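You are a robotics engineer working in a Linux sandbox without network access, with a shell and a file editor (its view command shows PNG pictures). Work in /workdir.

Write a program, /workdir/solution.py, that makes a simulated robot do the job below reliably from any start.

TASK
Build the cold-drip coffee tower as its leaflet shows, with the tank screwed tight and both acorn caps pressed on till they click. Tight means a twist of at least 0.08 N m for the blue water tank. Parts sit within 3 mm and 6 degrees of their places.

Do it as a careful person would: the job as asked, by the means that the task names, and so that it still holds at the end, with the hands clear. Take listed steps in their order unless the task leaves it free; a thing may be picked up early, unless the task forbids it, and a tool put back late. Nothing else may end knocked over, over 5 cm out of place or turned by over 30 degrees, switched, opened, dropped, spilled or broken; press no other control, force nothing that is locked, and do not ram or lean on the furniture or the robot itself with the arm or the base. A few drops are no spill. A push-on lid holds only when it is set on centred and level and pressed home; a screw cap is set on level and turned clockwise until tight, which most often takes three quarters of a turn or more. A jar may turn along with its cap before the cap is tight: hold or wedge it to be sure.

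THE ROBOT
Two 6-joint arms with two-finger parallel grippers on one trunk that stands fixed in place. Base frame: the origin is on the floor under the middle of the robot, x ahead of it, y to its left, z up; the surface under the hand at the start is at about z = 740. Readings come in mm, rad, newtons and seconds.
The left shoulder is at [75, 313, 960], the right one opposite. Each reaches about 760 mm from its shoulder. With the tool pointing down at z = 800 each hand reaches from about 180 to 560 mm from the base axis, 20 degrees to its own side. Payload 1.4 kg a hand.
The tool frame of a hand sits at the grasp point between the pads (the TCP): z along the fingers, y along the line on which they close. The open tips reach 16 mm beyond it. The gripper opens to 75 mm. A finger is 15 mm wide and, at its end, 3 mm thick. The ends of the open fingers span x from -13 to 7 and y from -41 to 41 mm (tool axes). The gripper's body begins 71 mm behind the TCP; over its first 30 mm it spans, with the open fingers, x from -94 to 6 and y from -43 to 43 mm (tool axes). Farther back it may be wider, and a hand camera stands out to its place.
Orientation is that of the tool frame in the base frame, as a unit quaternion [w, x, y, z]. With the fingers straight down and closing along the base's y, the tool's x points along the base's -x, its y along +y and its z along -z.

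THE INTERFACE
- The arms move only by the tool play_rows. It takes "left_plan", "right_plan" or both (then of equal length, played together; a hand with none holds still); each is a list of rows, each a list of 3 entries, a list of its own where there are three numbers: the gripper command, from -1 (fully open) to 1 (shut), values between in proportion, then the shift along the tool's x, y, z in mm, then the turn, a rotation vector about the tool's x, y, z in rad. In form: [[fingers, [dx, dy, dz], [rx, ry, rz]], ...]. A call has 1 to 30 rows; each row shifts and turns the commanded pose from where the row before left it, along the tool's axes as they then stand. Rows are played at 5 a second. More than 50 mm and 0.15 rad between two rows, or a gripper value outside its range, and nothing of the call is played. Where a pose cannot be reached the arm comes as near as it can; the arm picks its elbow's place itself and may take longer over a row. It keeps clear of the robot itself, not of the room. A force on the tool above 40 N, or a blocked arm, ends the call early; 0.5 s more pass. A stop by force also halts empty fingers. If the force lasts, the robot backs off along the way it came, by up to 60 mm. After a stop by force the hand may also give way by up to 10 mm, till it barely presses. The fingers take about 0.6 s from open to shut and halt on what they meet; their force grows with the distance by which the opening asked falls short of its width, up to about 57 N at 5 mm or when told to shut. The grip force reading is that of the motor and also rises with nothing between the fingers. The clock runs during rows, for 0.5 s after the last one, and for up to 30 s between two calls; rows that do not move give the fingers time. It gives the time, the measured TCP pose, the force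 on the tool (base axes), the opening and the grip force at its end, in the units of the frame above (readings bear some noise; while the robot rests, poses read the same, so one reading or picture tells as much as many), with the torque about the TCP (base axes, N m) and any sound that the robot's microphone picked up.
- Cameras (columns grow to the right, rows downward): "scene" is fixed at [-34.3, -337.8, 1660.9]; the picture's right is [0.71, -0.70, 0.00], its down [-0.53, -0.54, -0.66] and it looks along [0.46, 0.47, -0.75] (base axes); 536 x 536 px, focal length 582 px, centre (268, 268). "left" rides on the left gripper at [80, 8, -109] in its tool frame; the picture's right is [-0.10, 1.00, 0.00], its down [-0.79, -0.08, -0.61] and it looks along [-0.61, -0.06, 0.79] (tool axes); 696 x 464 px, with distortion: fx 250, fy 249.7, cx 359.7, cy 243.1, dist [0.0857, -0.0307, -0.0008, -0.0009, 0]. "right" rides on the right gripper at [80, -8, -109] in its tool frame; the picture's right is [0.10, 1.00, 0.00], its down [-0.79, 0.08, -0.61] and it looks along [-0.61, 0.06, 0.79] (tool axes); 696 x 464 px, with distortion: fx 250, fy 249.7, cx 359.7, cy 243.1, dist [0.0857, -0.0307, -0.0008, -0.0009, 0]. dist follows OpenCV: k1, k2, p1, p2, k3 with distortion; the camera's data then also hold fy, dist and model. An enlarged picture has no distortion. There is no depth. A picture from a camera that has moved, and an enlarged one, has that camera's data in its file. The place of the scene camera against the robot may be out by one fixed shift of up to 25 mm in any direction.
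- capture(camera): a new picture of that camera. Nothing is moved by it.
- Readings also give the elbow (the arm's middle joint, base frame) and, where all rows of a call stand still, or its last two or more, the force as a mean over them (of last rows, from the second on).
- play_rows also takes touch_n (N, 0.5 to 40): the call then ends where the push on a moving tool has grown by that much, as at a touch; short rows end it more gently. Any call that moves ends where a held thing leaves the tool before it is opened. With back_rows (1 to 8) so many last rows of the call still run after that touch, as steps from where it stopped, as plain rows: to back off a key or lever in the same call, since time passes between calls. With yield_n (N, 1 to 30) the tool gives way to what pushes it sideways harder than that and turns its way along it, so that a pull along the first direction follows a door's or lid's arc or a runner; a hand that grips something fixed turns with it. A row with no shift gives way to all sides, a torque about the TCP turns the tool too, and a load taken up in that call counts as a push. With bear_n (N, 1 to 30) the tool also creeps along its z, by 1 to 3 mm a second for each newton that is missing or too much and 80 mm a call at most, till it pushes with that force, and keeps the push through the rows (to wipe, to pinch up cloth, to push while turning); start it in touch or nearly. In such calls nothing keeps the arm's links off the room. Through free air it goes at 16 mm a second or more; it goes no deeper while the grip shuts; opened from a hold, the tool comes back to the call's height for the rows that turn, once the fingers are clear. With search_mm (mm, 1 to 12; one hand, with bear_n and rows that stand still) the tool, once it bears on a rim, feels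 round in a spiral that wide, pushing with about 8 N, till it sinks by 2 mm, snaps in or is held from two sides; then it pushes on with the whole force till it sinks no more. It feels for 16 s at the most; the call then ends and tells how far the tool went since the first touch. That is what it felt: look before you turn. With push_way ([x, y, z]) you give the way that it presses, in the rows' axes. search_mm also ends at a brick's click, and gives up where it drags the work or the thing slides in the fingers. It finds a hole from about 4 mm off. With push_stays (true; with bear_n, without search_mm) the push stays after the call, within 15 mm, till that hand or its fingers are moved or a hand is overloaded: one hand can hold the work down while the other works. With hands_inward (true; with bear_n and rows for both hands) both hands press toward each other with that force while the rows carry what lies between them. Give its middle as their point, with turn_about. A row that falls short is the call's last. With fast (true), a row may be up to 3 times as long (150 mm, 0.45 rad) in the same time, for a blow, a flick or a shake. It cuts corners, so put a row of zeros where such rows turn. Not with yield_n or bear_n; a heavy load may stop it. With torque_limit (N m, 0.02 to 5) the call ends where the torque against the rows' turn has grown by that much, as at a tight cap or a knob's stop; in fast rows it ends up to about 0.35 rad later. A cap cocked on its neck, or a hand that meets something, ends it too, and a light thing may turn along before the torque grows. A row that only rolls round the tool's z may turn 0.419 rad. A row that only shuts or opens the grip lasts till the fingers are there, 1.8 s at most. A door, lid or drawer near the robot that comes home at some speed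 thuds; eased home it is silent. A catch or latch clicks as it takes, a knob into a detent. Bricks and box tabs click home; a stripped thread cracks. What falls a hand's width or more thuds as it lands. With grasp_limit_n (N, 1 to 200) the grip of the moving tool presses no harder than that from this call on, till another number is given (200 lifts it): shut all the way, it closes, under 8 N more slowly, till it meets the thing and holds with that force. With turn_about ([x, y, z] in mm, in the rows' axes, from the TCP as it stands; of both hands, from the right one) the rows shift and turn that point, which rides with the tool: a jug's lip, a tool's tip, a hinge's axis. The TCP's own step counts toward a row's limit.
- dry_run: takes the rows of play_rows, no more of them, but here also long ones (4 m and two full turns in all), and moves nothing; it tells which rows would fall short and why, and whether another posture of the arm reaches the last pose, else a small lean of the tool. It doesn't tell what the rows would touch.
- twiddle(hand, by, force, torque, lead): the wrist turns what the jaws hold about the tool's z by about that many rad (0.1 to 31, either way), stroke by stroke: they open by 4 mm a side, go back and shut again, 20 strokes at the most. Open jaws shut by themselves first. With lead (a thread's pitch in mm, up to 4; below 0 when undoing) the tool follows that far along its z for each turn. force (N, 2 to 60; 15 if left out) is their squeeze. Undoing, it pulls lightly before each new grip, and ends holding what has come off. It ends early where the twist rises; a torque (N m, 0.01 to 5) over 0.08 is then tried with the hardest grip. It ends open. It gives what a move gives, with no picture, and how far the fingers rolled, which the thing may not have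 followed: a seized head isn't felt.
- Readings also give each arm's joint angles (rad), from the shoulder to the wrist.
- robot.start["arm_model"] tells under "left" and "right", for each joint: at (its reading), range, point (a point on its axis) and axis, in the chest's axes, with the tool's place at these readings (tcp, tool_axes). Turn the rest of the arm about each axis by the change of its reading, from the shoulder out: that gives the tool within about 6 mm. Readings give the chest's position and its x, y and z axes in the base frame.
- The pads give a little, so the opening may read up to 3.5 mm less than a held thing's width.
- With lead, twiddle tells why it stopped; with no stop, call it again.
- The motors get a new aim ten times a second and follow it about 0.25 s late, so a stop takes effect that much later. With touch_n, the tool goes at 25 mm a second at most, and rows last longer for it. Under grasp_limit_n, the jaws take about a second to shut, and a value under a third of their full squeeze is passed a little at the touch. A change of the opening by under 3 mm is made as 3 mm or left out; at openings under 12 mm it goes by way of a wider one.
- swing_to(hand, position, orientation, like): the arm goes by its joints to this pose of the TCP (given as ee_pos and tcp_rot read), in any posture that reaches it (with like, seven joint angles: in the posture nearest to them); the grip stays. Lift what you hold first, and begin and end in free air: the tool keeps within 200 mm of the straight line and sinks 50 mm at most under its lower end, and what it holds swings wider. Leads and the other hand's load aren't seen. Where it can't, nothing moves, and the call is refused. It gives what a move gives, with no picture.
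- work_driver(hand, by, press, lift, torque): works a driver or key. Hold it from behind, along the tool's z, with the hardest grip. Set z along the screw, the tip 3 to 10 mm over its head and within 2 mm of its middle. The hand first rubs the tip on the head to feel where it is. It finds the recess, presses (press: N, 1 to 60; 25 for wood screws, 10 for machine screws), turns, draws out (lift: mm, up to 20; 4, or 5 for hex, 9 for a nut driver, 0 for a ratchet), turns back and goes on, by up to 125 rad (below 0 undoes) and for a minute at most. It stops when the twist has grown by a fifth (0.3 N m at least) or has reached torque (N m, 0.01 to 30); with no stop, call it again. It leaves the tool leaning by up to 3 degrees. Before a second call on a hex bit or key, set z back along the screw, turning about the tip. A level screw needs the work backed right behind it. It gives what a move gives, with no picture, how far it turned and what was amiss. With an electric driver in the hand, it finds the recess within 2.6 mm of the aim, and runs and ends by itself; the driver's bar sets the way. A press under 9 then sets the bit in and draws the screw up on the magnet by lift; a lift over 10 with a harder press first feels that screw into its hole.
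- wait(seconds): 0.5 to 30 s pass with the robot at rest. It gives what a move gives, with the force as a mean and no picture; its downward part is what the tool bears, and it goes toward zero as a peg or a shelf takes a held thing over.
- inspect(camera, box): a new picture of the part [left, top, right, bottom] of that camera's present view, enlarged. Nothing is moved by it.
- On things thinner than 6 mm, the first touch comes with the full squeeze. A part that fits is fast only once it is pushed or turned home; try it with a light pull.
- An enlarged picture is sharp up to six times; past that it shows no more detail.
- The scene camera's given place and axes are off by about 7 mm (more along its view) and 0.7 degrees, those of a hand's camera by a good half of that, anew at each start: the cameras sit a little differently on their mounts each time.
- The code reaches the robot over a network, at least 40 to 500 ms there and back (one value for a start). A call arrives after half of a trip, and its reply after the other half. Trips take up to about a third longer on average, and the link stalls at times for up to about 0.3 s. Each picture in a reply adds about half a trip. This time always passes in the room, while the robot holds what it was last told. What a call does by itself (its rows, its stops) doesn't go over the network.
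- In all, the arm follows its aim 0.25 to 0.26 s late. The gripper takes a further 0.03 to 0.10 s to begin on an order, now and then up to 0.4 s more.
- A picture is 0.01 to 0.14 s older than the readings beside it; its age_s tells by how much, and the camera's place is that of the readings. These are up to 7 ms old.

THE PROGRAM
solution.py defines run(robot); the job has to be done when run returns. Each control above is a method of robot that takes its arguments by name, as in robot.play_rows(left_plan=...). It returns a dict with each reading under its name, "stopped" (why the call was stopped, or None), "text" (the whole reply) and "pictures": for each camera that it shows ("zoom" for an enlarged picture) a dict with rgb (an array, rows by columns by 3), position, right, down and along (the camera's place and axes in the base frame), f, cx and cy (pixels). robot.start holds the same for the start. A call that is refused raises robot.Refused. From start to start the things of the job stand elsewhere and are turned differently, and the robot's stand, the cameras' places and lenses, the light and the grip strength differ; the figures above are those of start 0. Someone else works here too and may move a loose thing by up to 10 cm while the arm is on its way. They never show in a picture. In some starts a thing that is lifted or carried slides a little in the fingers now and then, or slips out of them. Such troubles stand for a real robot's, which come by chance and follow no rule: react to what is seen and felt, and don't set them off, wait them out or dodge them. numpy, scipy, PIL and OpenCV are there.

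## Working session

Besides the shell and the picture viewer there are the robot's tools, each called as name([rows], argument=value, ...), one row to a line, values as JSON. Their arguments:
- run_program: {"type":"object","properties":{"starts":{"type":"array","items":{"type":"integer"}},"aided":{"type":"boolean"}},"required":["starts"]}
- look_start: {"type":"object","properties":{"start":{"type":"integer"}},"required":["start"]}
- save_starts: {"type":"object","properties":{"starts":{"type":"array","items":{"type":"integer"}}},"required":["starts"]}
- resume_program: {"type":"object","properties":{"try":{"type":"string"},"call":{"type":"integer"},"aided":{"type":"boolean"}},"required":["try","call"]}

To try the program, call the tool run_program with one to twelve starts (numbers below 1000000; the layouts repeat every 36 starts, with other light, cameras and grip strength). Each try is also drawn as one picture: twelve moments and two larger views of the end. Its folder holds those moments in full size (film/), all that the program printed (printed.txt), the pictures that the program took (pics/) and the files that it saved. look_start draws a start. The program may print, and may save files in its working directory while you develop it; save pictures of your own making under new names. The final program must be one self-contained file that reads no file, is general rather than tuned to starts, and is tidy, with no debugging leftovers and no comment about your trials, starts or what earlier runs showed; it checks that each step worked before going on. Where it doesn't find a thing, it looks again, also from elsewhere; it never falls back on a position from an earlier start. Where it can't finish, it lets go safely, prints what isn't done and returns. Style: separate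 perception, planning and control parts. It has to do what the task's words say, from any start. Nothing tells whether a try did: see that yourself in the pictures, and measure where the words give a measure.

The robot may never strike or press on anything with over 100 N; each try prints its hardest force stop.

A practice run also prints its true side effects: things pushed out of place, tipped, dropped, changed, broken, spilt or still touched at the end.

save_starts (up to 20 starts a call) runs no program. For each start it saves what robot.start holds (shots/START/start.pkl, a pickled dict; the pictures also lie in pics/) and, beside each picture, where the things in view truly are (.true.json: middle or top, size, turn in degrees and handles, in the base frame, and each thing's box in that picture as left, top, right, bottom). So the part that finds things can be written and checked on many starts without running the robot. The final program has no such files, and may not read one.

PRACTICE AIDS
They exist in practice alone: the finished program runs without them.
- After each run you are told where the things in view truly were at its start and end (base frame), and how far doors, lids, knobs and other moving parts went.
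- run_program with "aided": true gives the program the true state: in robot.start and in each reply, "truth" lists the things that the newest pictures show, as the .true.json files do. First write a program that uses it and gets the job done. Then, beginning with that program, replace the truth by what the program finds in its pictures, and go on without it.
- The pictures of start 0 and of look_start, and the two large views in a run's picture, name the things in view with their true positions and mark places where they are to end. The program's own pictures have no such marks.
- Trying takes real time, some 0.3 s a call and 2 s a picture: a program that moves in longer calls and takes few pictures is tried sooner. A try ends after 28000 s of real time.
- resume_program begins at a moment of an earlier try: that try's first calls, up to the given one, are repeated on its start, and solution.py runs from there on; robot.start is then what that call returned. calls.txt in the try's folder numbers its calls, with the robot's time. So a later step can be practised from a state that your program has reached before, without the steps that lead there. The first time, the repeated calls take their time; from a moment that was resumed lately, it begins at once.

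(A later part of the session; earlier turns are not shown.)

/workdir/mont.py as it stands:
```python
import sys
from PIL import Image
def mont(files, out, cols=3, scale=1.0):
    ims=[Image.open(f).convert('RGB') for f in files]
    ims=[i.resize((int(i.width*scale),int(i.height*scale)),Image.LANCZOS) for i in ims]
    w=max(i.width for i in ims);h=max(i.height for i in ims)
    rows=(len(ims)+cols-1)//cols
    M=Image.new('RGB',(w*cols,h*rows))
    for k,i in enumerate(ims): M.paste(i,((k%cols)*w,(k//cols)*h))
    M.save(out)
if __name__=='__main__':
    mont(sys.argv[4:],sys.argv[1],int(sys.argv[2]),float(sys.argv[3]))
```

View /workdir/tmp/m.png

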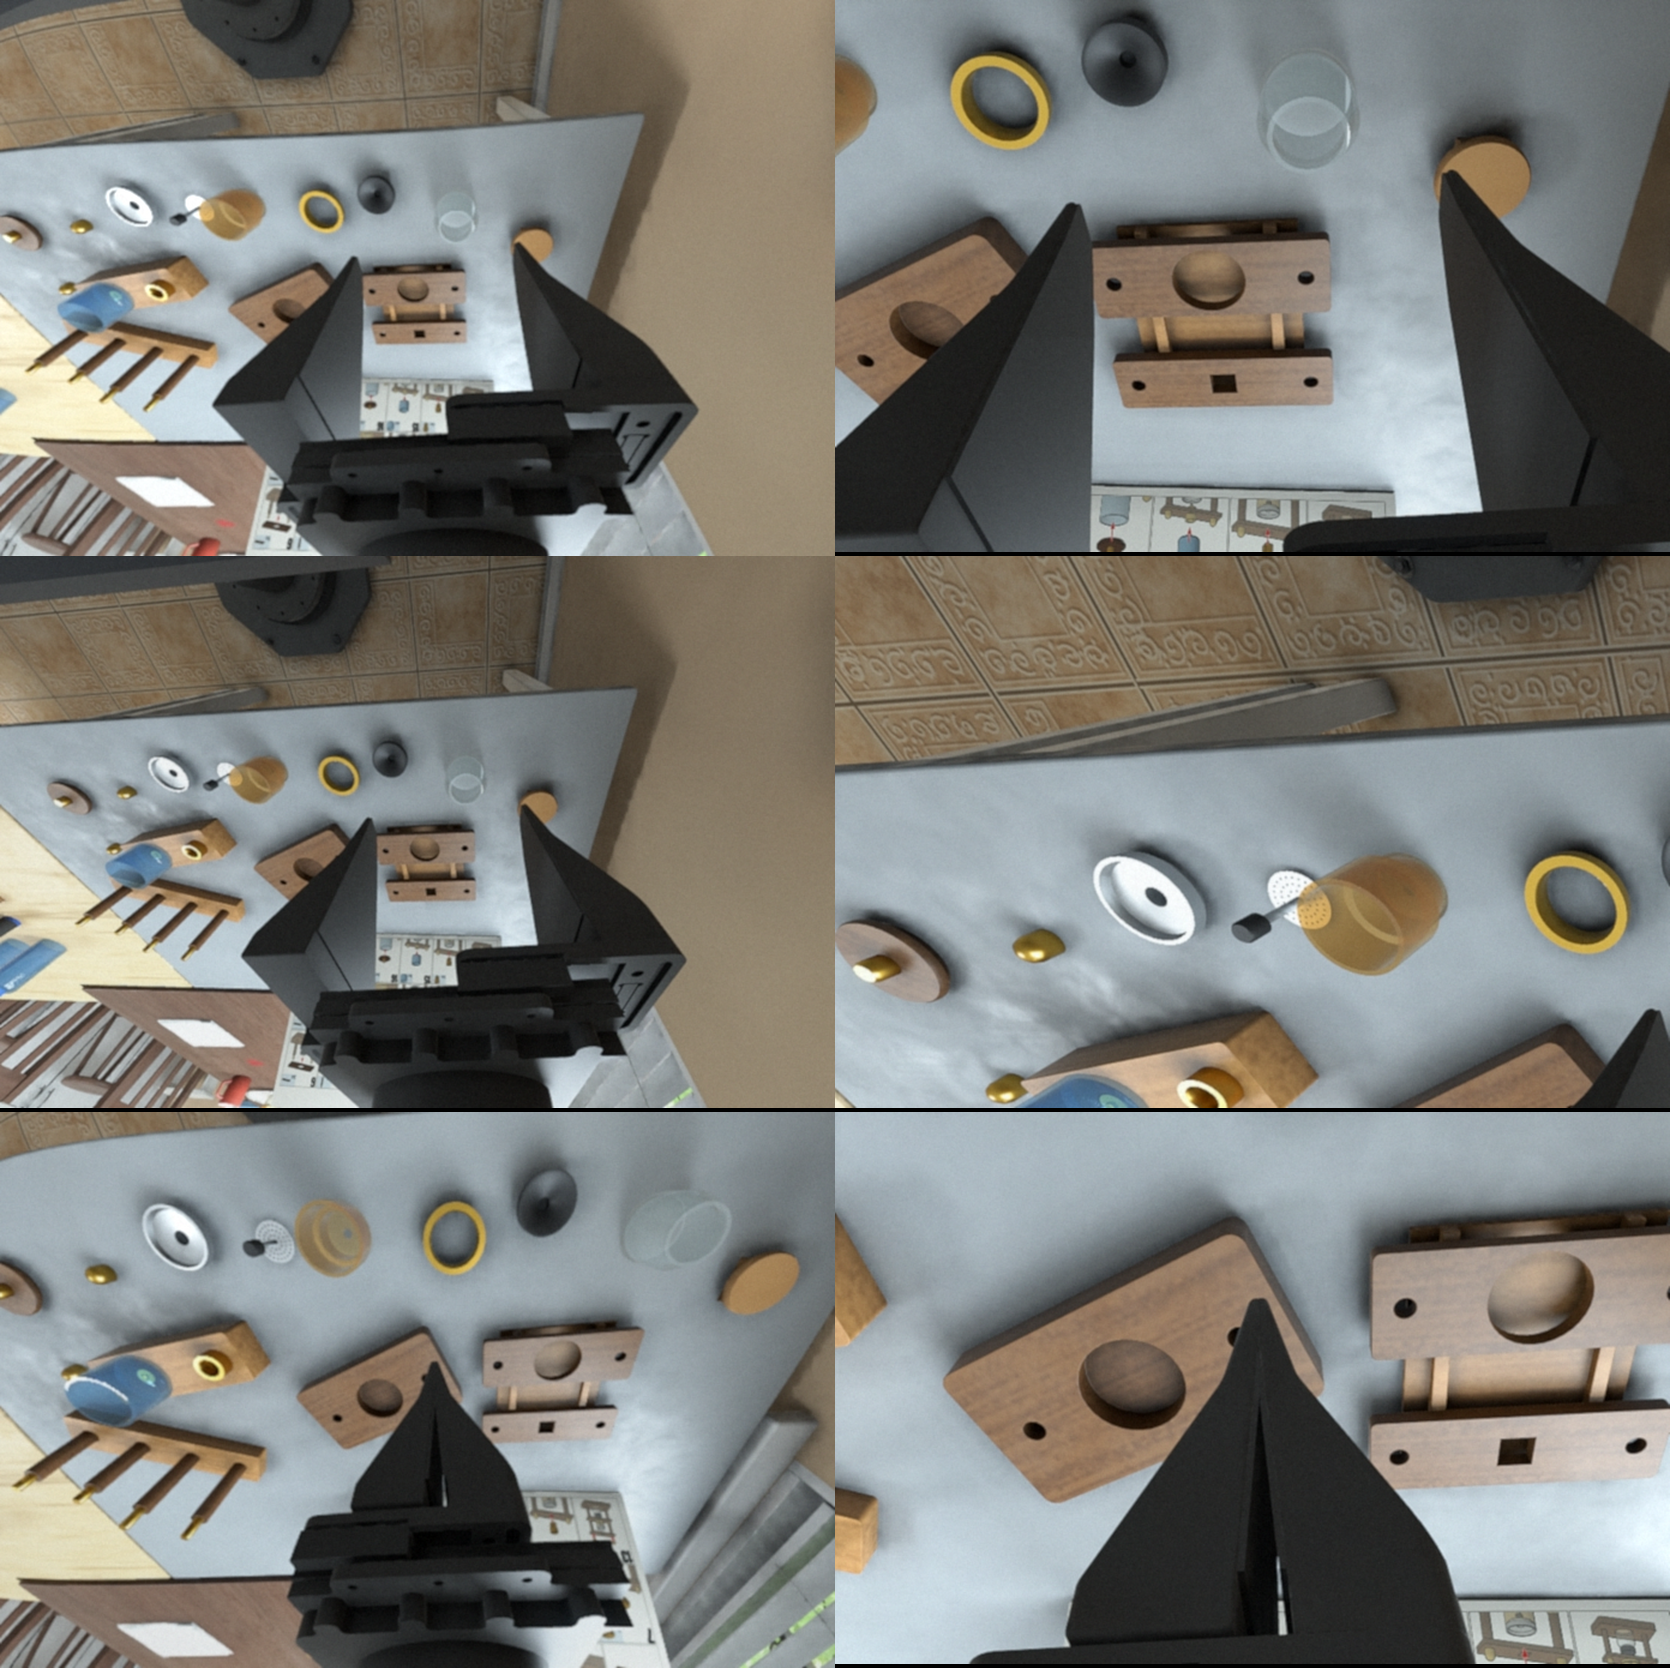

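```bash
cd /workdir && cat > tmp/t.py <<'EOF'
import pickle, numpy as np
from scipy.spatial.transform import Rotation as Rot
np.set_printoptions(precision=3,suppress=True,linewidth=200)
def fk_all(m,q):
    R=np.eye(3);t=np.zeros(3);P=[];A=[]
    for i in [0,1,3,4,5,6]:
        p=R@np.array(m['point'][i])+t;a=R@np.array(m['axis'][i]);a/=np.linalg.norm(a)
        P.append(p);A.append(a)
        Q=Rot.from_rotvec(a*(q[i]-m['at'][i])).as_matrix()
        R=Q@R;t=Q@(t-p)+p
    return np.array(P),np.array(A),R@m['tcp']+t,R@np.array(m['tool_axes']).T
for s in [0,1,2,5]:
    d=pickle.load(open(f'shots/{s}/start.pkl','rb'))
    for h in ['left','right']:
        P,A,t,R=fk_all(d['arm_model'][h],[0,0,0,np.pi/2,0,np.pi/2,0])
        print(s,h,P.ravel(),'\n  ',A.ravel(),'\n  ',t,R.T.ravel())
for s in range(20):
    d=pickle.load(open(f'shots/{s}/start.pkl','rb'))
    o=[]
    for h in ['left','right']:
        c=d['pictures'][h];q=d[h+'_tcp_rot'];R=Rot.from_quat(q[1:]+q[:1]).as_matrix()
        Rc=R.T@np.array([c['right'],c['down'],c['along']]).T
        o+=[R.T@(c['position']-d[h+'_ee_pos']),np.degrees(Rot.from_matrix(Rc).as_rotvec())]
    print(s,*[x.round(1) for x in o],c['f'],c['cx'],c['cy'],c['dist'][0],c['rgb'].shape,d['pictures']['scene']['rgb'].shape,d['pictures']['scene'].get('dist'))
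EOF
python3 tmp/t.py
```

```text
0 left [ 60.    300.    -40.9    79.99  299.973   0.     80.003 299.987 263.981 324.964 299.947 324.049 399.012 299.978 363.592 434.271 299.989 324.128] 
   [ 0.  0. -1.  0.  1.  0.  0.  1.  0.  0.  1.  0. -0.  0.  1. -1.  0. -0.] 
   [565.307 299.965 280.096] [ 0. -0. -1.  0.  1. -0.  1. -0.  0.]
0 right [  60.    -300.     -40.9     79.996 -299.963    0.      80.035 -299.98   264.005  325.003 -299.935  324.014  399.093 -299.979  363.496  434.307 -299.992  323.996] 
   [ 0.  0.  1. -0.  1.  0. -0.  1. -0. -0.  1.  0. -0. -0. -1.  1.  0. -0.] 
   [ 565.353 -300.002  279.995] [-0.  0. -1. -0.  1.  0.  1.  0. -0.]
1 left [ 60.    300.    -40.9    80.004 299.988   0.     80.052 299.976 263.99  325.009 299.987 323.955 399.036 299.98  363.5   434.309 299.984 323.937] 
   [ 0.  0. -1.  0.  1.  0.  0.  1.  0.  0.  1.  0.  0. -0.  1. -1.  0.  0.] 
   [565.329 299.978 279.99 ] [-0. -0. -1.  0.  1. -0.  1. -0. -0.]
1 right [  60.    -300.     -40.9     80.025 -300.008    0.      80.05  -299.973  264.04   325.02  -299.999  323.943  398.941 -300.042  363.455  434.32  -299.994  323.969] 
   [ 0.  0.  1.  0.  1.  0.  0.  1. -0.  0.  1. -0. -0.  0. -1.  1.  0. -0.] 
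   [ 565.258 -300.059  279.979] [-0. -0. -1.  0.  1. -0.  1.  0. -0.]
2 left [ 60.    300.    -40.9    79.954 299.967   0.     80.061 299.957 264.055 324.997 299.947 323.93  398.952 299.977 363.47  434.299 299.99  323.994] 
   [ 0.  0. -1.  0.  1.  0.  0.  1. -0.  0.  1. -0.  0. -0.  1. -1.  0.  0.] 
   [565.292 299.96  279.96 ] [-0. -0. -1.  0.  1. -0.  1. -0. -0.]
2 right [  60.    -300.     -40.9     80.047 -299.982    0.      80.026 -299.95   263.986  325.032 -299.946  324.005  399.027 -299.996  363.53   434.335 -300.04   323.951] 
   [ 0.  0.  1.  0.  1.  0.  0.  1.  0.  0.  1.  0. -0. -0. -1.  1. -0. -0.] 
   [ 565.349 -300.001  279.973] [-0. -0. -1.  0.  1. -0.  1. -0. -0.]
5 left [ 60.    300.    -40.9    80.035 299.992  -0.     80.003 299.976 264.032 325.019 299.967 323.95  398.944 299.98  363.474 434.32  299.959 323.973] 
   [ 0.  0. -1. -0.  1.  0. -0.  1. -0. -0.  1. -0.  0.  0.  1. -1.  0.  0.] 
   [565.233 300.027 280.005] [-0.  0. -1.  0.  1.  0.  1. -0. -0.]
5 right [  60.    -300.     -40.9     80.025 -299.994    0.      80.07  -299.96   263.976  325.031 -299.95   324.026  399.076 -299.99   363.527  434.332 -300.013  324.015] 
   [ 0.  0.  1. -0.  1.  0. -0.  1. -0. -0.  1. -0. -0. -0. -1.  1.  0. -0.] 
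   [ 565.405 -299.957  280.016] [-0. -0. -1. -0.  1. -0.  1.  0. -0.]
0 [  79.     8.3 -108.8] [-28.4 -31.4  91.8] [  81.    -8.1 -110.4] [-30.6 -27.7  81.1] 250.0 359.7 243.1 0.0857 (464, 696, 3) (536, 536, 3) None
1 [  79.1    8.  -108.7] [-28.5 -31.3  91.8] [  80.5   -8.2 -110.3] [-30.7 -27.7  81.2] 250.0 359.7 243.1 0.0857 (464, 696, 3) (536, 536, 3) None
2 [  79.2    8.3 -108.9] [-28.4 -31.4  91.7] [  80.7   -7.8 -110.5] [-30.6 -27.7  81.2] 250.0 359.7 243.1 0.0857 (464, 696, 3) (536, 536, 3) None
3 [  79.2    8.4 -108.7] [-28.5 -31.5  91.7] [  80.5   -8.2 -110.6] [-30.6 -27.7  81. ] 250.0 359.7 243.1 0.0857 (464, 696, 3) (536, 536, 3) None
4 [  79.3    8.1 -109. ] [-28.4 -31.5  91.7] [  81.1   -7.7 -110.2] [-30.6 -27.9  81.1] 250.0 359.7 243.1 0.0857 (464, 696, 3) (536, 536, 3) None
5 [  79.3    8.4 -109. ] [-28.5 -31.5  91.7] [  81.    -8.5 -110.3] [-30.7 -27.8  81.1] 250.0 359.7 243.1 0.0857 (464, 696, 3) (536, 536, 3) None
6 [  79.     8.2 -108.7] [-28.6 -31.3  91.8] [  80.8   -8.2 -110.4] [-30.7 -27.6  81.1] 250.0 359.7 243.1 0.0857 (464, 696, 3) (536, 536, 3) None
7 [  81.3    8.5 -106.9] [-28.3 -31.3  91.8] [  82.    -8.5 -109.5] [-30.5 -27.7  81. ] 250.0 359.7 243.1 0.0857 (464, 696, 3) (536, 536, 3) None
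8 [  78.8    8.3 -108.8] [-28.3 -31.4  91.7] [  80.8   -8.2 -110.4] [-30.5 -27.8  81.1] 250.0 359.7 243.1 0.0857 (464, 696, 3) (536, 536, 3) None
9 [  79.     8.4 -108.7] [-28.3 -31.3  91.7] [  80.9   -8.  -110.4] [-30.6 -27.7  81.2] 250.0 359.7 243.1 0.0857 (464, 696, 3) (536, 536, 3) None
10 [  79.4    8.  -108.7] [-28.4 -31.4  91.8] [  80.7   -8.3 -110.4] [-30.5 -27.7  81.1] 250.0 359.7 243.1 0.0857 (464, 696, 3) (536, 536, 3) None
11 [  79.4    8.3 -108.7] [-28.4 -31.4  91.7] [  80.7   -8.3 -110.3] [-30.5 -27.6  81.1] 250.0 359.7 243.1 0.0857 (464, 696, 3) (536, 536, 3) None
12 [  79.1    8.3 -108.8] [-28.5 -31.4  91.8] [  80.8   -8.  -110.3] [-30.6 -27.7  81.2] 250.0 359.7 243.1 0.0857 (464, 696, 3) (536, 536, 3) None
13 [  79.1    8.3 -108.9] [-28.4 -31.4  91.8] [  80.8   -8.3 -110.2] [-30.6 -27.7  81.1] 250.0 359.7 243.1 0.0857 (464, 696, 3) (536, 536, 3) None
14 [  79.     8.4 -108.6] [-28.3 -31.3  91.8] [  80.9   -7.9 -110.4] [-30.4 -27.7  81.1] 250.0 359.7 243.1 0.0857 (464, 696, 3) (536, 536, 3) None
15 [  79.3    8.4 -108.8] [-28.5 -31.3  91.9] [  80.8   -8.  -110.6] [-30.7 -27.7  81.2] 250.0 359.7 243.1 0.0857 (464, 696, 3) (536, 536, 3) None
16 [  79.     8.4 -108.7] [-28.4 -31.3  91.8] [  80.9   -8.4 -110.4] [-30.5 -27.6  81.1] 250.0 359.7 243.1 0.0857 (464, 696, 3) (536, 536, 3) None
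17 [  79.2    8.3 -109.2] [-28.3 -31.6  91.8] [  80.6   -8.1 -110.2] [-30.5 -27.9  81. ] 250.0 359.7 243.1 0.0857 (464, 696, 3) (536, 536, 3) None
18 [  79.2    8.4 -109. ] [-28.4 -31.5  91.8] [  80.8   -8.1 -110.3] [-30.5 -27.7  81.1] 250.0 359.7 243.1 0.0857 (464, 696, 3) (536, 536, 3) None
19 [  79.4    8.3 -108.6] [-28.4 -31.4  91.8] [  80.9   -7.9 -110.5] [-30.6 -27.7  81.1] 250.0 359.7 243.1 0.0857 (464, 696, 3) (536, 536, 3) None
```

```bash
cd /workdir && df -h . | tail -1 && mkdir -p dev && cat > dev/lib0.py <<'EOF'
import numpy as np, pickle, time
from scipy.spatial.transform import Rotation as Rot
np.set_printoptions(precision=3,suppress=True,linewidth=200)
SIDE={'left':1,'right':-1}
def rv(v): return Rot.from_rotvec(v).as_matrix()
def vr(R): return Rot.from_matrix(R).as_rotvec()
def pose(R,t):
    T=np.eye(4);T[:3,:3]=R;T[:3,3]=t;return T
def inv(T): return pose(T[:3,:3].T,-T[:3,:3].T@T[:3,3])
R0=np.array([[0,0,1.],[0,1,0],[-1,0,0]])
LO=np.array([-2.583,-1.535,0.035,-1.535,0.035,-2.059]);HI=np.array([3.019,2.059,3.054,1.535,3.106,2.059])
def fk(hand,q):
    s=SIDE[hand]
    a=q[1]+q[2];b=a+q[3]
    r=20+264*np.sin(q[1])+245*np.sin(a)-60*np.cos(a)+74.05*np.sin(b)
    z=264*np.cos(q[1])+245*np.cos(a)+60*np.sin(a)+74.05*np.cos(b)
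    Y=rv([0,0,-s*q[0]])
    R=Y@rv([0,b-np.pi/2,0])@rv([0,0,s*(q[4]-np.pi/2)])@rv([-s*q[5],0,0])@R0
    return pose(R,np.array([60,300*s,960])+Y@[r,0,z]+R@[44,0,166.3])
def ik(hand,T):
    s=SIDE[hand];R=T[:3,:3]
    W=T[:3,3]-R@[44,0,166.3]-[60,300*s,960]
    yaw=np.arctan2(W[1],W[0])
    M=rv([0,0,-yaw])@R@R0.T
    p,y,x=Rot.from_matrix(M).as_euler('YZX')
    b=p+np.pi/2
    r=np.hypot(W[0],W[1])-20-74.05*np.sin(b);z=W[2]-74.05*np.cos(b)
    L=np.hypot(245,60);d=np.hypot(r,z)
    c=(d*d-264**2-L*L)/(2*264*L)
    if abs(c)>1: return None
    e=np.arccos(c)
    q2=np.arctan2(r,z)-np.arctan2(L*np.sin(e),264+L*c)
    q3=e+np.arctan2(60,245)
    q=np.array([-s*yaw,q2,q3,b-q2-q3,np.pi/2+s*y,-s*x])
    if (q<LO).any() or (q>HI).any(): return None
    return q
def tool(p,tilt=0,az=0,roll=0):
    t,a,r=np.radians([tilt,az,roll])
    return pose(rv([0,0,a])@rv([0,-t,0])@np.diag([-1.,1,-1])@rv([0,0,r]),p)
def readpose(r,h):
    q=r[h+'_tcp_rot'];return pose(Rot.from_quat(list(q[1:])+[q[0]]).as_matrix(),r[h+'_ee_pos'])
def readq(r,h): return np.delete(r[h+'_joint angles'],2)
def campose(p): return pose(np.array([p['right'],p['down'],p['along']]).T,p['position'])
class Rec:
    def __init__(s,robot):
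        s._r=robot;s.start=robot.start;s.Refused=robot.Refused;s.f=open('log.pkl','wb');s.tag=None
        s._put('start',{},robot.start)
    def _put(s,name,kw,r):
        r=dict(r);r['pictures']={c:{k:v for k,v in p.items() if k!='rgb'} for c,p in r.get('pictures',{}).items()}
        pickle.dump(dict(name=name,kw=kw,r=r,tag=s.tag),s.f);s.f.flush()
    def __getattr__(s,name):
        def f(**kw):
            r=getattr(s._r,name)(**kw);s._put(name,kw,r);return r
        return f
def load(run):
    import glob
    out=[]
    with open(run+'/log.pkl','rb') as f:
        while True:
            try: out.append(pickle.load(f))
            except EOFError: break
    pics=[p for p in sorted(glob.glob(run+'/pics/*.png'),key=lambda p:int(p.split('/')[-1].split('_')[0])) if not p.split('/')[-1].startswith('000_')]
    i=0
    for e in out[1:]:
        for c,p in e['r']['pictures'].items():
            if i<len(pics): p['file']=pics[i]
            i+=1
    return out
class Arm:
    def __init__(s,robot,h):
        s.robot=robot;s.h=h;s.r=robot.start;s.cmd=readpose(s.r,h);s.g=-1
    def rows(s,Ts):
        out=[];c=s.cmd
        for T in Ts:
            D=inv(c)@T;out.append([s.g,D[:3,3].tolist(),vr(D[:3,:3]).tolist()]);c=T
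        return out
    def play(s,Ts,**kw):
        for i in range(0,len(Ts),30):
            rows=s.rows(Ts[i:i+30]);s.cmd=Ts[i:i+30][-1]
            s.robot.tag=dict(h=s.h,cmd=s.cmd)
            s.r=s.robot.play_rows(**{s.h+'_plan':rows},**kw)
            if s.r['stopped']: print('STOPPED',s.r['stopped']);break
        return s.r
    def jmove(s,T,hold=0):
        q0=ik(s.h,s.cmd);q1=ik(s.h,T)
        n=1
        while True:
            Ts=[fk(s.h,q0+(q1-q0)*k/n) for k in range(1,n+1)]
            if all(np.linalg.norm(r[1])<45 and np.linalg.norm(r[2])<0.14 for r in s.rows(Ts)): break
            n+=1
        return s.play(Ts+[T]*hold)
    def line(s,T,step=40,hold=0,**kw):
        D=inv(s.cmd)@T;w=vr(D[:3,:3]);n=int(max(np.linalg.norm(D[:3,3])/step,np.linalg.norm(w)/0.14))+1
        return s.play([s.cmd@pose(rv(w*k/n),D[:3,3]*k/n) for k in range(1,n+1)]+[T]*hold,**kw)
    def grip(s,w,**kw):
        s.g=float(1-2*w/75);return s.play([s.cmd],**kw)
    @property
    def T(s): return readpose(s.r,s.h)
    @property
    def q(s): return readq(s.r,s.h)
EOF
cat > solution.py <<'EOF'
import sys; sys.path.insert(0,'/workdir/dev')
from lib0 import *
def run(robot):
    robot=Rec(robot)
    L=Arm(robot,'left');R=Arm(robot,'right')
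    print(L.q,ik('left',L.T),R.q,ik('right',R.T))
    L.jmove(tool([230,490,1010]));R.jmove(tool([270,-430,1010]))
    r=robot.capture(camera='scene');p=r['pictures']['scene'];C=inv(campose(p))
    for t in r['truth']:
        X=C@np.r_[t['centre'],1];u=p['f']*X[:2]/X[2]+268
        h=max(45,p['f']*max(t['size'])*0.62/X[2]);u=np.clip(u,h,536-h)
        robot.tag=t['name']
        robot.inspect(camera='scene',box=[int(u[0]-h),int(u[1]-h),int(u[0]+h),int(u[1]+h)])
    rng=np.random.default_rng(1)
    n=0
    while n<40:
        p=[rng.uniform(280,540),rng.uniform(60,520),rng.uniform(880,1050)]
        az=np.degrees(np.arctan2(p[1]-300,p[0]-60))+rng.uniform(-35,35)
        T=tool(p,rng.uniform(-5,75),az,rng.uniform(-40,40))
        q=ik('left',T)
        if q is None or q[3]>1.45 or q[1]<-0.5 or q[2]>2.8 or (T@[80,0,-109,1])[2]<900 or (T@[-44,0,-166,1])[1]>540: continue
        n+=1
        L.jmove(T,hold=1)
        print(n,(L.q-q)*1000,L.T[:3,3]-T[:3,3],L.r['left_wrist_force'])
        robot.inspect(camera='left',box=[0,0,696,464])
    L.jmove(tool([230,490,1010]))
    n=0
    while n<16:
        p=[rng.uniform(280,540),rng.uniform(-250,60),rng.uniform(920,1050)]
        az=np.degrees(np.arctan2(p[1]+300,p[0]-60))+rng.uniform(-35,35)
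        T=tool(p,rng.uniform(-5,75),az,rng.uniform(-40,40))
        q=ik('right',T)
        if q is None or q[3]>1.45 or q[1]<-0.5 or q[2]>2.8 or (T@[80,0,-109,1])[2]<920: continue
        n+=1
        R.jmove(T,hold=1)
        print(n,(R.q-q)*1000,R.T[:3,3]-T[:3,3],R.r['right_wrist_force'])
        robot.inspect(camera='right',box=[0,0,696,464])
EOF
```

```text
/dev/vda        252G  1.5G   80G   2% /
```

run_program(starts=[0,1], aided=true)

```text
start 0: the program ran to its end; ended at 178 s after 132 calls; force stops 0; side effects: none; picture: runs/004_start0/film.png
truly, at the start (base frame, mm): tower base middle [523.0, 222.0, 753.0], turned -66.0 degrees; cork pad middle [420.0, 593.0, 756.0], turned -96.0 degrees; small carafe middle [368.0, 492.0, 770.0], turned -67.0 degrees; carafe funnel middle [342.0, 392.0, 750.0], turned -96.0 degrees; two-pin post middle [631.0, 4.0, 809.0], turned -111.0 degrees; two-pin post middle [609.0, -52.0, 809.0], turned -111.0 degrees; round-hole shelf middle [485.0, 425.0, 757.0], turned -89.0 degrees; brass collar middle [362.0, 315.0, 747.0], turned -90.0 degrees; amber brew cup middle [352.0, 217.0, 770.0], turned -115.0 degrees; stemmed filter middle [356.0, 146.0, 765.0], turned -86.0 degrees; drip dish middle [349.0, 64.0, 747.0], turned -58.0 degrees; socket post middle [587.0, -108.0, 798.0], turned -111.0 degrees; socket post middle [565.0, -164.0, 798.0], turned -111.0 degrees; square-hole shelf middle [578.0, 427.0, 757.0], turned -89.0 degrees; drip valve middle [459.0, 64.0, 772.0], turned -81.0 degrees; tank lid middle [383.0, -138.0, 752.0], turned -125.0 degrees
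truly, at the end (base frame, mm): tower base middle [523.0, 222.0, 753.0], turned -66.0 degrees; cork pad middle [420.0, 593.0, 756.0], turned -96.0 degrees; small carafe middle [368.0, 492.0, 770.0], turned -67.0 degrees; carafe funnel middle [342.0, 392.0, 750.0], turned -96.0 degrees; two-pin post middle [631.0, 4.0, 809.0], turned -111.0 degrees; two-pin post middle [609.0, -52.0, 809.0], turned -111.0 degrees; round-hole shelf middle [485.0, 425.0, 757.0], turned -89.0 degrees; brass collar middle [362.0, 315.0, 747.0], turned -90.0 degrees; amber brew cup middle [352.0, 217.0, 770.0], turned -115.0 degrees; stemmed filter middle [356.0, 146.0, 765.0], turned -86.0 degrees; drip dish middle [349.0, 64.0, 747.0], turned -58.0 degrees; socket post middle [587.0, -108.0, 798.0], turned -111.0 degrees; socket post middle [565.0, -164.0, 798.0], turned -111.0 degrees; square-hole shelf middle [578.0, 427.0, 757.0], turned -89.0 degrees; drip valve middle [459.0, 64.0, 772.0], turned -81.0 degrees; tank lid middle [383.0, -138.0, 752.0], turned -125.0 degrees
539 14.866  8.319 -4.167] [-5.429 -1.086 -5.31 ] [-1.2, -1.0, -0.7]
30 [ 5.933 -1.534  4.393 -7.56  -6.206 -5.037] [ 2.045 -1.418 -0.402] [2.4, 1.0, 0.8]
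31 [ 1.525 -4.549  0.574  4.566  5.44  11.601] [-1.312  1.275  0.803] [-1.4, 2.0, -0.9]
32 [ 7.949  2.105 -5.245 10.838 -0.356  0.11 ] [-1.032 -2.439  1.02 ] [2.8, 0.6, 0.9]
33 [ -0.29   12.307 -11.524  11.664   3.305  13.793] [ 0.343 -0.424  0.094] [1.8, -0.1, -0.3]
34 [  4.632 -15.098  14.073   7.705  -7.466  -6.751] [-3.879 -4.211 -0.97 ] [-2.6, 0.1, -1.2]
35 [-1.157  8.144 -5.64  -4.445  5.475  7.842] [ 2.993  0.579 -0.11 ] [2.0, -0.5, 0.4]
36 [ 1.58   5.498  2.356 12.774  2.686  1.999] [-2.465  0.951 -4.261] [2.7, -1.2, 0.6]
37 [ -1.063 -19.826  17.888 -11.217   6.27   -1.474] [-1.961  1.606  1.821] [-2.0, 0.3, -0.8]
38 [ -9.35    6.689  -5.321   8.615 -10.217  -8.509] [-0.578  0.861 -0.251] [2.5, -0.2, 1.3]
39 [-0.891  6.021 -8.407 10.975 -4.134  9.308] [-0.166 -0.596  0.737] [2.2, 0.2, 2.4]
40 [  2.378 -16.737  15.243  -2.162   7.025   0.967] [-2.869 -0.364  2.959] [-3.4, -0.9, -0.7]
1 [-3.026 -6.756 -6.846  7.82   5.108 -7.394] [ 2.444 -1.679  4.429] [0.1, -0.3, 0.7]
2 [ -4.73    8.448  15.243 -11.923  -7.533  -0.384] [-0.155 -0.599 -6.863] [1.1, -0.3, -1.1]
3 [ 1.296 -3.848  2.747 -0.85   3.616  4.156] [-0.683  0.094  0.392] [1.7, 0.1, 0.8]
4 [ -3.275 -13.34   11.456  -9.045  -2.57   -3.186] [-0.564 -0.871  1.792] [-1.9, -2.3, -1.7]
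5 [ 4.987  5.776 -3.475  4.262  5.128  6.961] [-0.453  1.217 -0.821] [-0.3, 1.0, -0.4]
6 [-3.053 -7.751  8.587  3.531  8.857  4.579] [-0.623 -3.46  -0.12 ] [-0.9, -1.6, -1.0]
7 [ 1.304  3.745 -4.72   8.256 -7.189 -3.741] [-1.74   0.987 -0.719] [-0.2, 1.6, -0.2]
8 [  2.067 -11.651   9.775  13.654   4.716 -10.909] [-4.105 -0.219 -1.987] [-1.1, 0.5, -1.0]
9 [ -0.813   0.566  17.879 -11.216  -5.352  -2.601] [-1.762 -0.398 -5.126] [1.1, -0.2, -0.6]
10 [ 4.77  -8.47  11.056 -6.368 -5.113 -5.189] [-1.916  1.161  0.169] [-4.7, -1.2, -2.9]
11 [  3.509 -12.871  -4.12    6.911  14.054   7.783] [0.363 0.659 6.03 ] [-1.8, -0.2, 0.5]
12 [-2.968  7.292 -3.555 -0.862 -4.306 -0.17 ] [ 1.077  0.677 -1.56 ] [2.4, 0.8, -0.4]
13 [  2.835 -13.295  10.409   6.035   3.177   2.37 ] [-3.72  -1.536  2.078] [-2.6, -1.1, -1.9]
14 [  5.623  10.198 -10.23   20.436  -8.248  -7.338] [-1.513  3.226 -4.518] [2.4, 1.0, -0.5]
15 [  5.631 -15.64   15.651 -12.025   3.538   1.756] [-1.222  1.182  2.222] [-4.4, -2.1, -2.6]
16 [-3.923  6.064  2.073 -0.572 -5.287  8.336] [ 0.503 -0.017 -3.037] [2.2, 1.7, 1.2]

start 1: the program ran to its end; ended at 154 s after 132 calls; force stops 0; side effects: none; picture: runs/004_start1/film.png
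truly, at the start (base frame, mm): tower base middle [503.0, 230.0, 753.0], turned -105.0 degrees; cork pad middle [362.0, 632.0, 756.0], turned -111.0 degrees; small carafe middle [327.0, 485.0, 770.0], turned -96.0 degrees; carafe funnel middle [343.0, 410.0, 750.0], turned -106.0 degrees; two-pin post middle [606.0, 33.0, 809.0], turned -88.0 degrees; two-pin post middle [608.0, -27.0, 809.0], turned -88.0 degrees; round-hole shelf middle [478.0, 450.0, 757.0], turned -89.0 degrees; brass collar middle [342.0, 318.0, 747.0], turned -107.0 degrees; amber brew cup middle [362.0, 221.0, 770.0], turned -79.0 degrees; stemmed filter middle [321.0, 148.0, 765.0], turned -82.0 degrees; drip dish middle [364.0, 64.0, 747.0], turned -84.0 degrees; socket post middle [609.0, -87.0, 798.0], turned -88.0 degrees; socket post middle [611.0, -147.0, 798.0], turned -88.0 degrees; square-hole shelf middle [571.0, 452.0, 757.0], turned -89.0 degrees; drip valve middle [498.0, 5.0, 772.0], turned -106.0 degrees; tank lid middle [350.0, -197.0, 752.0], turned -66.0 degrees
truly, at the end (base frame, mm): tower base middle [503.0, 230.0, 753.0], turned -105.0 degrees; cork pad middle [362.0, 632.0, 756.0], turned -111.0 degrees; small carafe middle [327.0, 485.0, 770.0], turned -96.0 degrees; carafe funnel middle [343.0, 410.0, 750.0], turned -106.0 degrees; two-pin post middle [606.0, 33.0, 809.0], turned -88.0 degrees; two-pin post middle [608.0, -27.0, 809.0], turned -88.0 degrees; round-hole shelf middle [478.0, 450.0, 757.0], turned -89.0 degrees; brass collar middle [342.0, 318.0, 747.0], turned -107.0 degrees; amber brew cup middle [362.0, 221.0, 770.0], turned -79.0 degrees; stemmed filter middle [321.0, 148.0, 765.0], turned -82.0 degrees; drip dish middle [364.0, 64.0, 747.0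], turned -84.0 degrees; socket post middle [609.0, -87.0, 798.0], turned -88.0 degrees; socket post middle [611.0, -147.0, 798.0], turned -88.0 degrees; square-hole shelf middle [571.0, 452.0, 757.0], turned -89.0 degrees; drip valve middle [498.0, 5.0, 772.0], turned -106.0 degrees; tank lid middle [350.0, -197.0, 752.0], turned -66.0 degrees
9  12.866   8.319  -4.167] [-4.729 -2.086 -0.41 ] [-0.6, -0.3, -0.2]
30 [  1.933 -15.534   7.393   3.44   -1.206  -5.037] [-1.655 -2.018  1.498] [-0.2, 0.3, -0.9]
31 [ 1.525 -2.549 -0.426  1.566  6.44  12.601] [-0.012  0.475  1.303] [-1.2, 1.1, -1.7]
32 [ 7.949  4.105 -7.245 11.838 -0.356  0.11 ] [-0.532 -2.439  0.82 ] [2.0, -1.3, 0.8]
33 [  2.71   13.307 -14.524  11.664  -0.695  16.793] [-0.257 -1.624 -0.106] [1.3, -0.1, 0.0]
34 [ 1.632 -9.098 19.073  0.705 -2.466 -4.751] [-4.679 -1.511 -4.27 ] [-2.4, -0.6, 0.6]
35 [-6.157  8.144 -3.64  -4.445  3.475  2.842] [ 2.593  1.779 -1.01 ] [1.1, 0.6, 0.0]
36 [-14.42    4.498   9.356   9.774 -11.314 -10.001] [-1.665  4.651 -6.961] [0.9, 0.9, -1.7]
37 [ 5.937 -3.826 -3.112  0.783  6.27  10.526] [ 1.339 -0.894  1.621] [-5.8, -0.7, -2.0]
38 [ 2.65   1.689 -8.321 15.615 -2.217  2.491] [-1.678 -1.339  1.149] [1.4, 0.6, -0.4]
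39 [  1.109   8.021 -17.407  16.975  -4.134  10.308] [ 0.734 -1.396  2.537] [1.6, 0.9, 1.5]
40 [  5.378 -30.737  32.243   2.838  13.025  11.967] [-7.669 -2.464  2.959] [-6.0, -3.3, -1.5]
1 [  3.974  -8.756 -13.846  14.82    8.108   1.606] [1.744 1.221 6.829] [-0.3, 0.4, 2.1]
2 [-2.73   6.448  1.243  6.077 -7.533  4.616] [-1.155 -0.299 -2.563] [-0.6, -0.9, -1.7]
3 [ 6.296 -2.848 -4.253  3.15  15.616 18.156] [0.117 0.694 1.592] [1.1, -0.2, 0.4]
4 [ 2.725 -1.34  -0.544 -4.045 -8.57  -2.186] [-0.664  2.229  1.092] [-4.1, -4.2, -4.3]
5 [  6.987   4.776 -12.475  11.262  12.128   9.961] [0.147 0.917 2.079] [1.1, 1.7, 1.2]
6 [-3.053 -9.751 11.587  6.531  3.857  9.579] [-2.823 -4.56  -1.42 ] [-2.0, -1.6, -1.2]
7 [  1.304  16.745 -18.72   -1.744  -3.189  -6.741] [3.26  4.287 1.681] [1.8, 1.1, 1.7]
8 [ -2.933  -4.651   4.775  16.654   0.716 -12.909] [-3.005 -1.919 -2.687] [-3.6, 0.0, -0.5]
9 [ -8.813   5.566   7.879  -5.216  -7.352 -16.601] [ 0.838 -2.198 -3.126] [-0.6, -0.8, -2.9]
10 [ 2.77  -8.47   8.056 -4.368 -5.113 -5.189] [-1.716  1.061  0.469] [-1.9, -0.2, -1.4]
11 [  3.509 -12.871  -2.12    2.911   5.054   5.783] [-0.637  0.659  6.23 ] [1.7, -0.4, 1.9]
12 [ -9.968  11.292   1.445   4.138 -11.306  -1.17 ] [-0.023 -2.523 -4.46 ] [0.7, -0.3, -1.8]
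13 [  4.835 -12.295  17.409  -0.965  12.177   7.37 ] [-3.52  -2.636 -1.022] [-2.2, -1.1, -1.3]
14 [ 3.623  8.198 -8.23  15.436 -4.248 -3.338] [-0.913  2.226 -4.018] [3.6, 3.4, -0.7]
15 [  3.631 -12.64   11.651  -7.025   5.538   7.756] [-1.222  0.082  1.122] [-2.7, -1.6, -1.6]
16 [-3.923  0.064  3.073 -3.572 -7.287  5.336] [ 0.103  0.183 -1.937] [1.4, -0.1, 0.1]
```

```bash
cd /workdir; ls runs
```

```text
002_start0
003_start0
004_start0
004_start1
```

```bash
cd /workdir && head -3 runs/004_start1/printed.txt; ls runs/004_start1/pics/*.png | head -22 | tail -19 | tr '\n' ' '; cat > tmp/t.py <<'EOF'
import sys; sys.path.insert(0,'dev')
from lib0 import *
import cv2
L=load('runs/004_start1')
ims=[]
for e in L:
    if e['name']=='inspect' and e['kw']['camera']=='scene':
        print(e['tag'],e['r']['pictures']['zoom']['file'],e['r']['pictures']['zoom']['f'])
EOF
python3 tmp/t.py
```

```text
[0.201 0.12  1.641 1.382 1.576 0.201] [0.2   0.12  1.64  1.381 1.577 0.198] [0.593 0.36  1.463 1.319 1.573 0.588] [0.594 0.359 1.463 1.319 1.574 0.588]
1 [-0.21  -9.569 11.493  5.012 -3.64  -3.367] [-3.474 -2.313  0.093] [-2.2, -0.1, -0.2]
2 [ -2.336  14.641 -10.499  10.142   7.93    4.803] [ 1.197  2.368 -3.931] [1.8, 1.1, -0.9]
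runs/004_start1/pics/003_scene.png runs/004_start1/pics/004_zoom.png runs/004_start1/pics/005_zoom.png runs/004_start1/pics/006_zoom.png runs/004_start1/pics/007_zoom.png runs/004_start1/pics/008_zoom.png runs/004_start1/pics/009_zoom.png runs/004_start1/pics/010_zoom.png runs/004_start1/pics/011_zoom.png runs/004_start1/pics/012_zoom.png runs/004_start1/pics/013_zoom.png runs/004_start1/pics/014_zoom.png runs/004_start1/pics/015_zoom.png runs/004_start1/pics/016_zoom.png runs/004_start1/pics/017_zoom.png runs/004_start1/pics/018_zoom.png runs/004_start1/pics/019_zoom.png runs/004_start1/pics/021_zoom.png runs/004_start1/pics/024_zoom.png tower base runs/004_start1/pics/004_zoom.png 2367.1
cork pad runs/004_start1/pics/005_zoom.png 3866.3
small carafe runs/004_start1/pics/006_zoom.png 3866.3
carafe funnel runs/004_start1/pics/007_zoom.png 3866.3
two-pin post runs/004_start1/pics/008_zoom.png 3052.4
two-pin post runs/004_start1/pics/009_zoom.png 2875.8
round-hole shelf runs/004_start1/pics/010_zoom.png 3134.9
brass collar runs/004_start1/pics/011_zoom.png 3866.3
amber brew cup runs/004_start1/pics/012_zoom.png 3866.3
stemmed filter runs/004_start1/pics/013_zoom.png 3866.3
drip dish runs/004_start1/pics/014_zoom.png 3866.3
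socket post runs/004_start1/pics/015_zoom.png 3134.9
socket post runs/004_start1/pics/016_zoom.png 2948.9
square-hole shelf runs/004_start1/pics/017_zoom.png 3282.7
drip valve runs/004_start1/pics/018_zoom.png 3866.3
tank lid runs/004_start1/pics/019_zoom.png 3866.3
```

```bash
cd /workdir && python3 mont.py tmp/m.png 3 1 runs/004_start1/pics/0{05,07,10,12,14,08,16,18,19}_zoom.png
```

```text
(no output)
```

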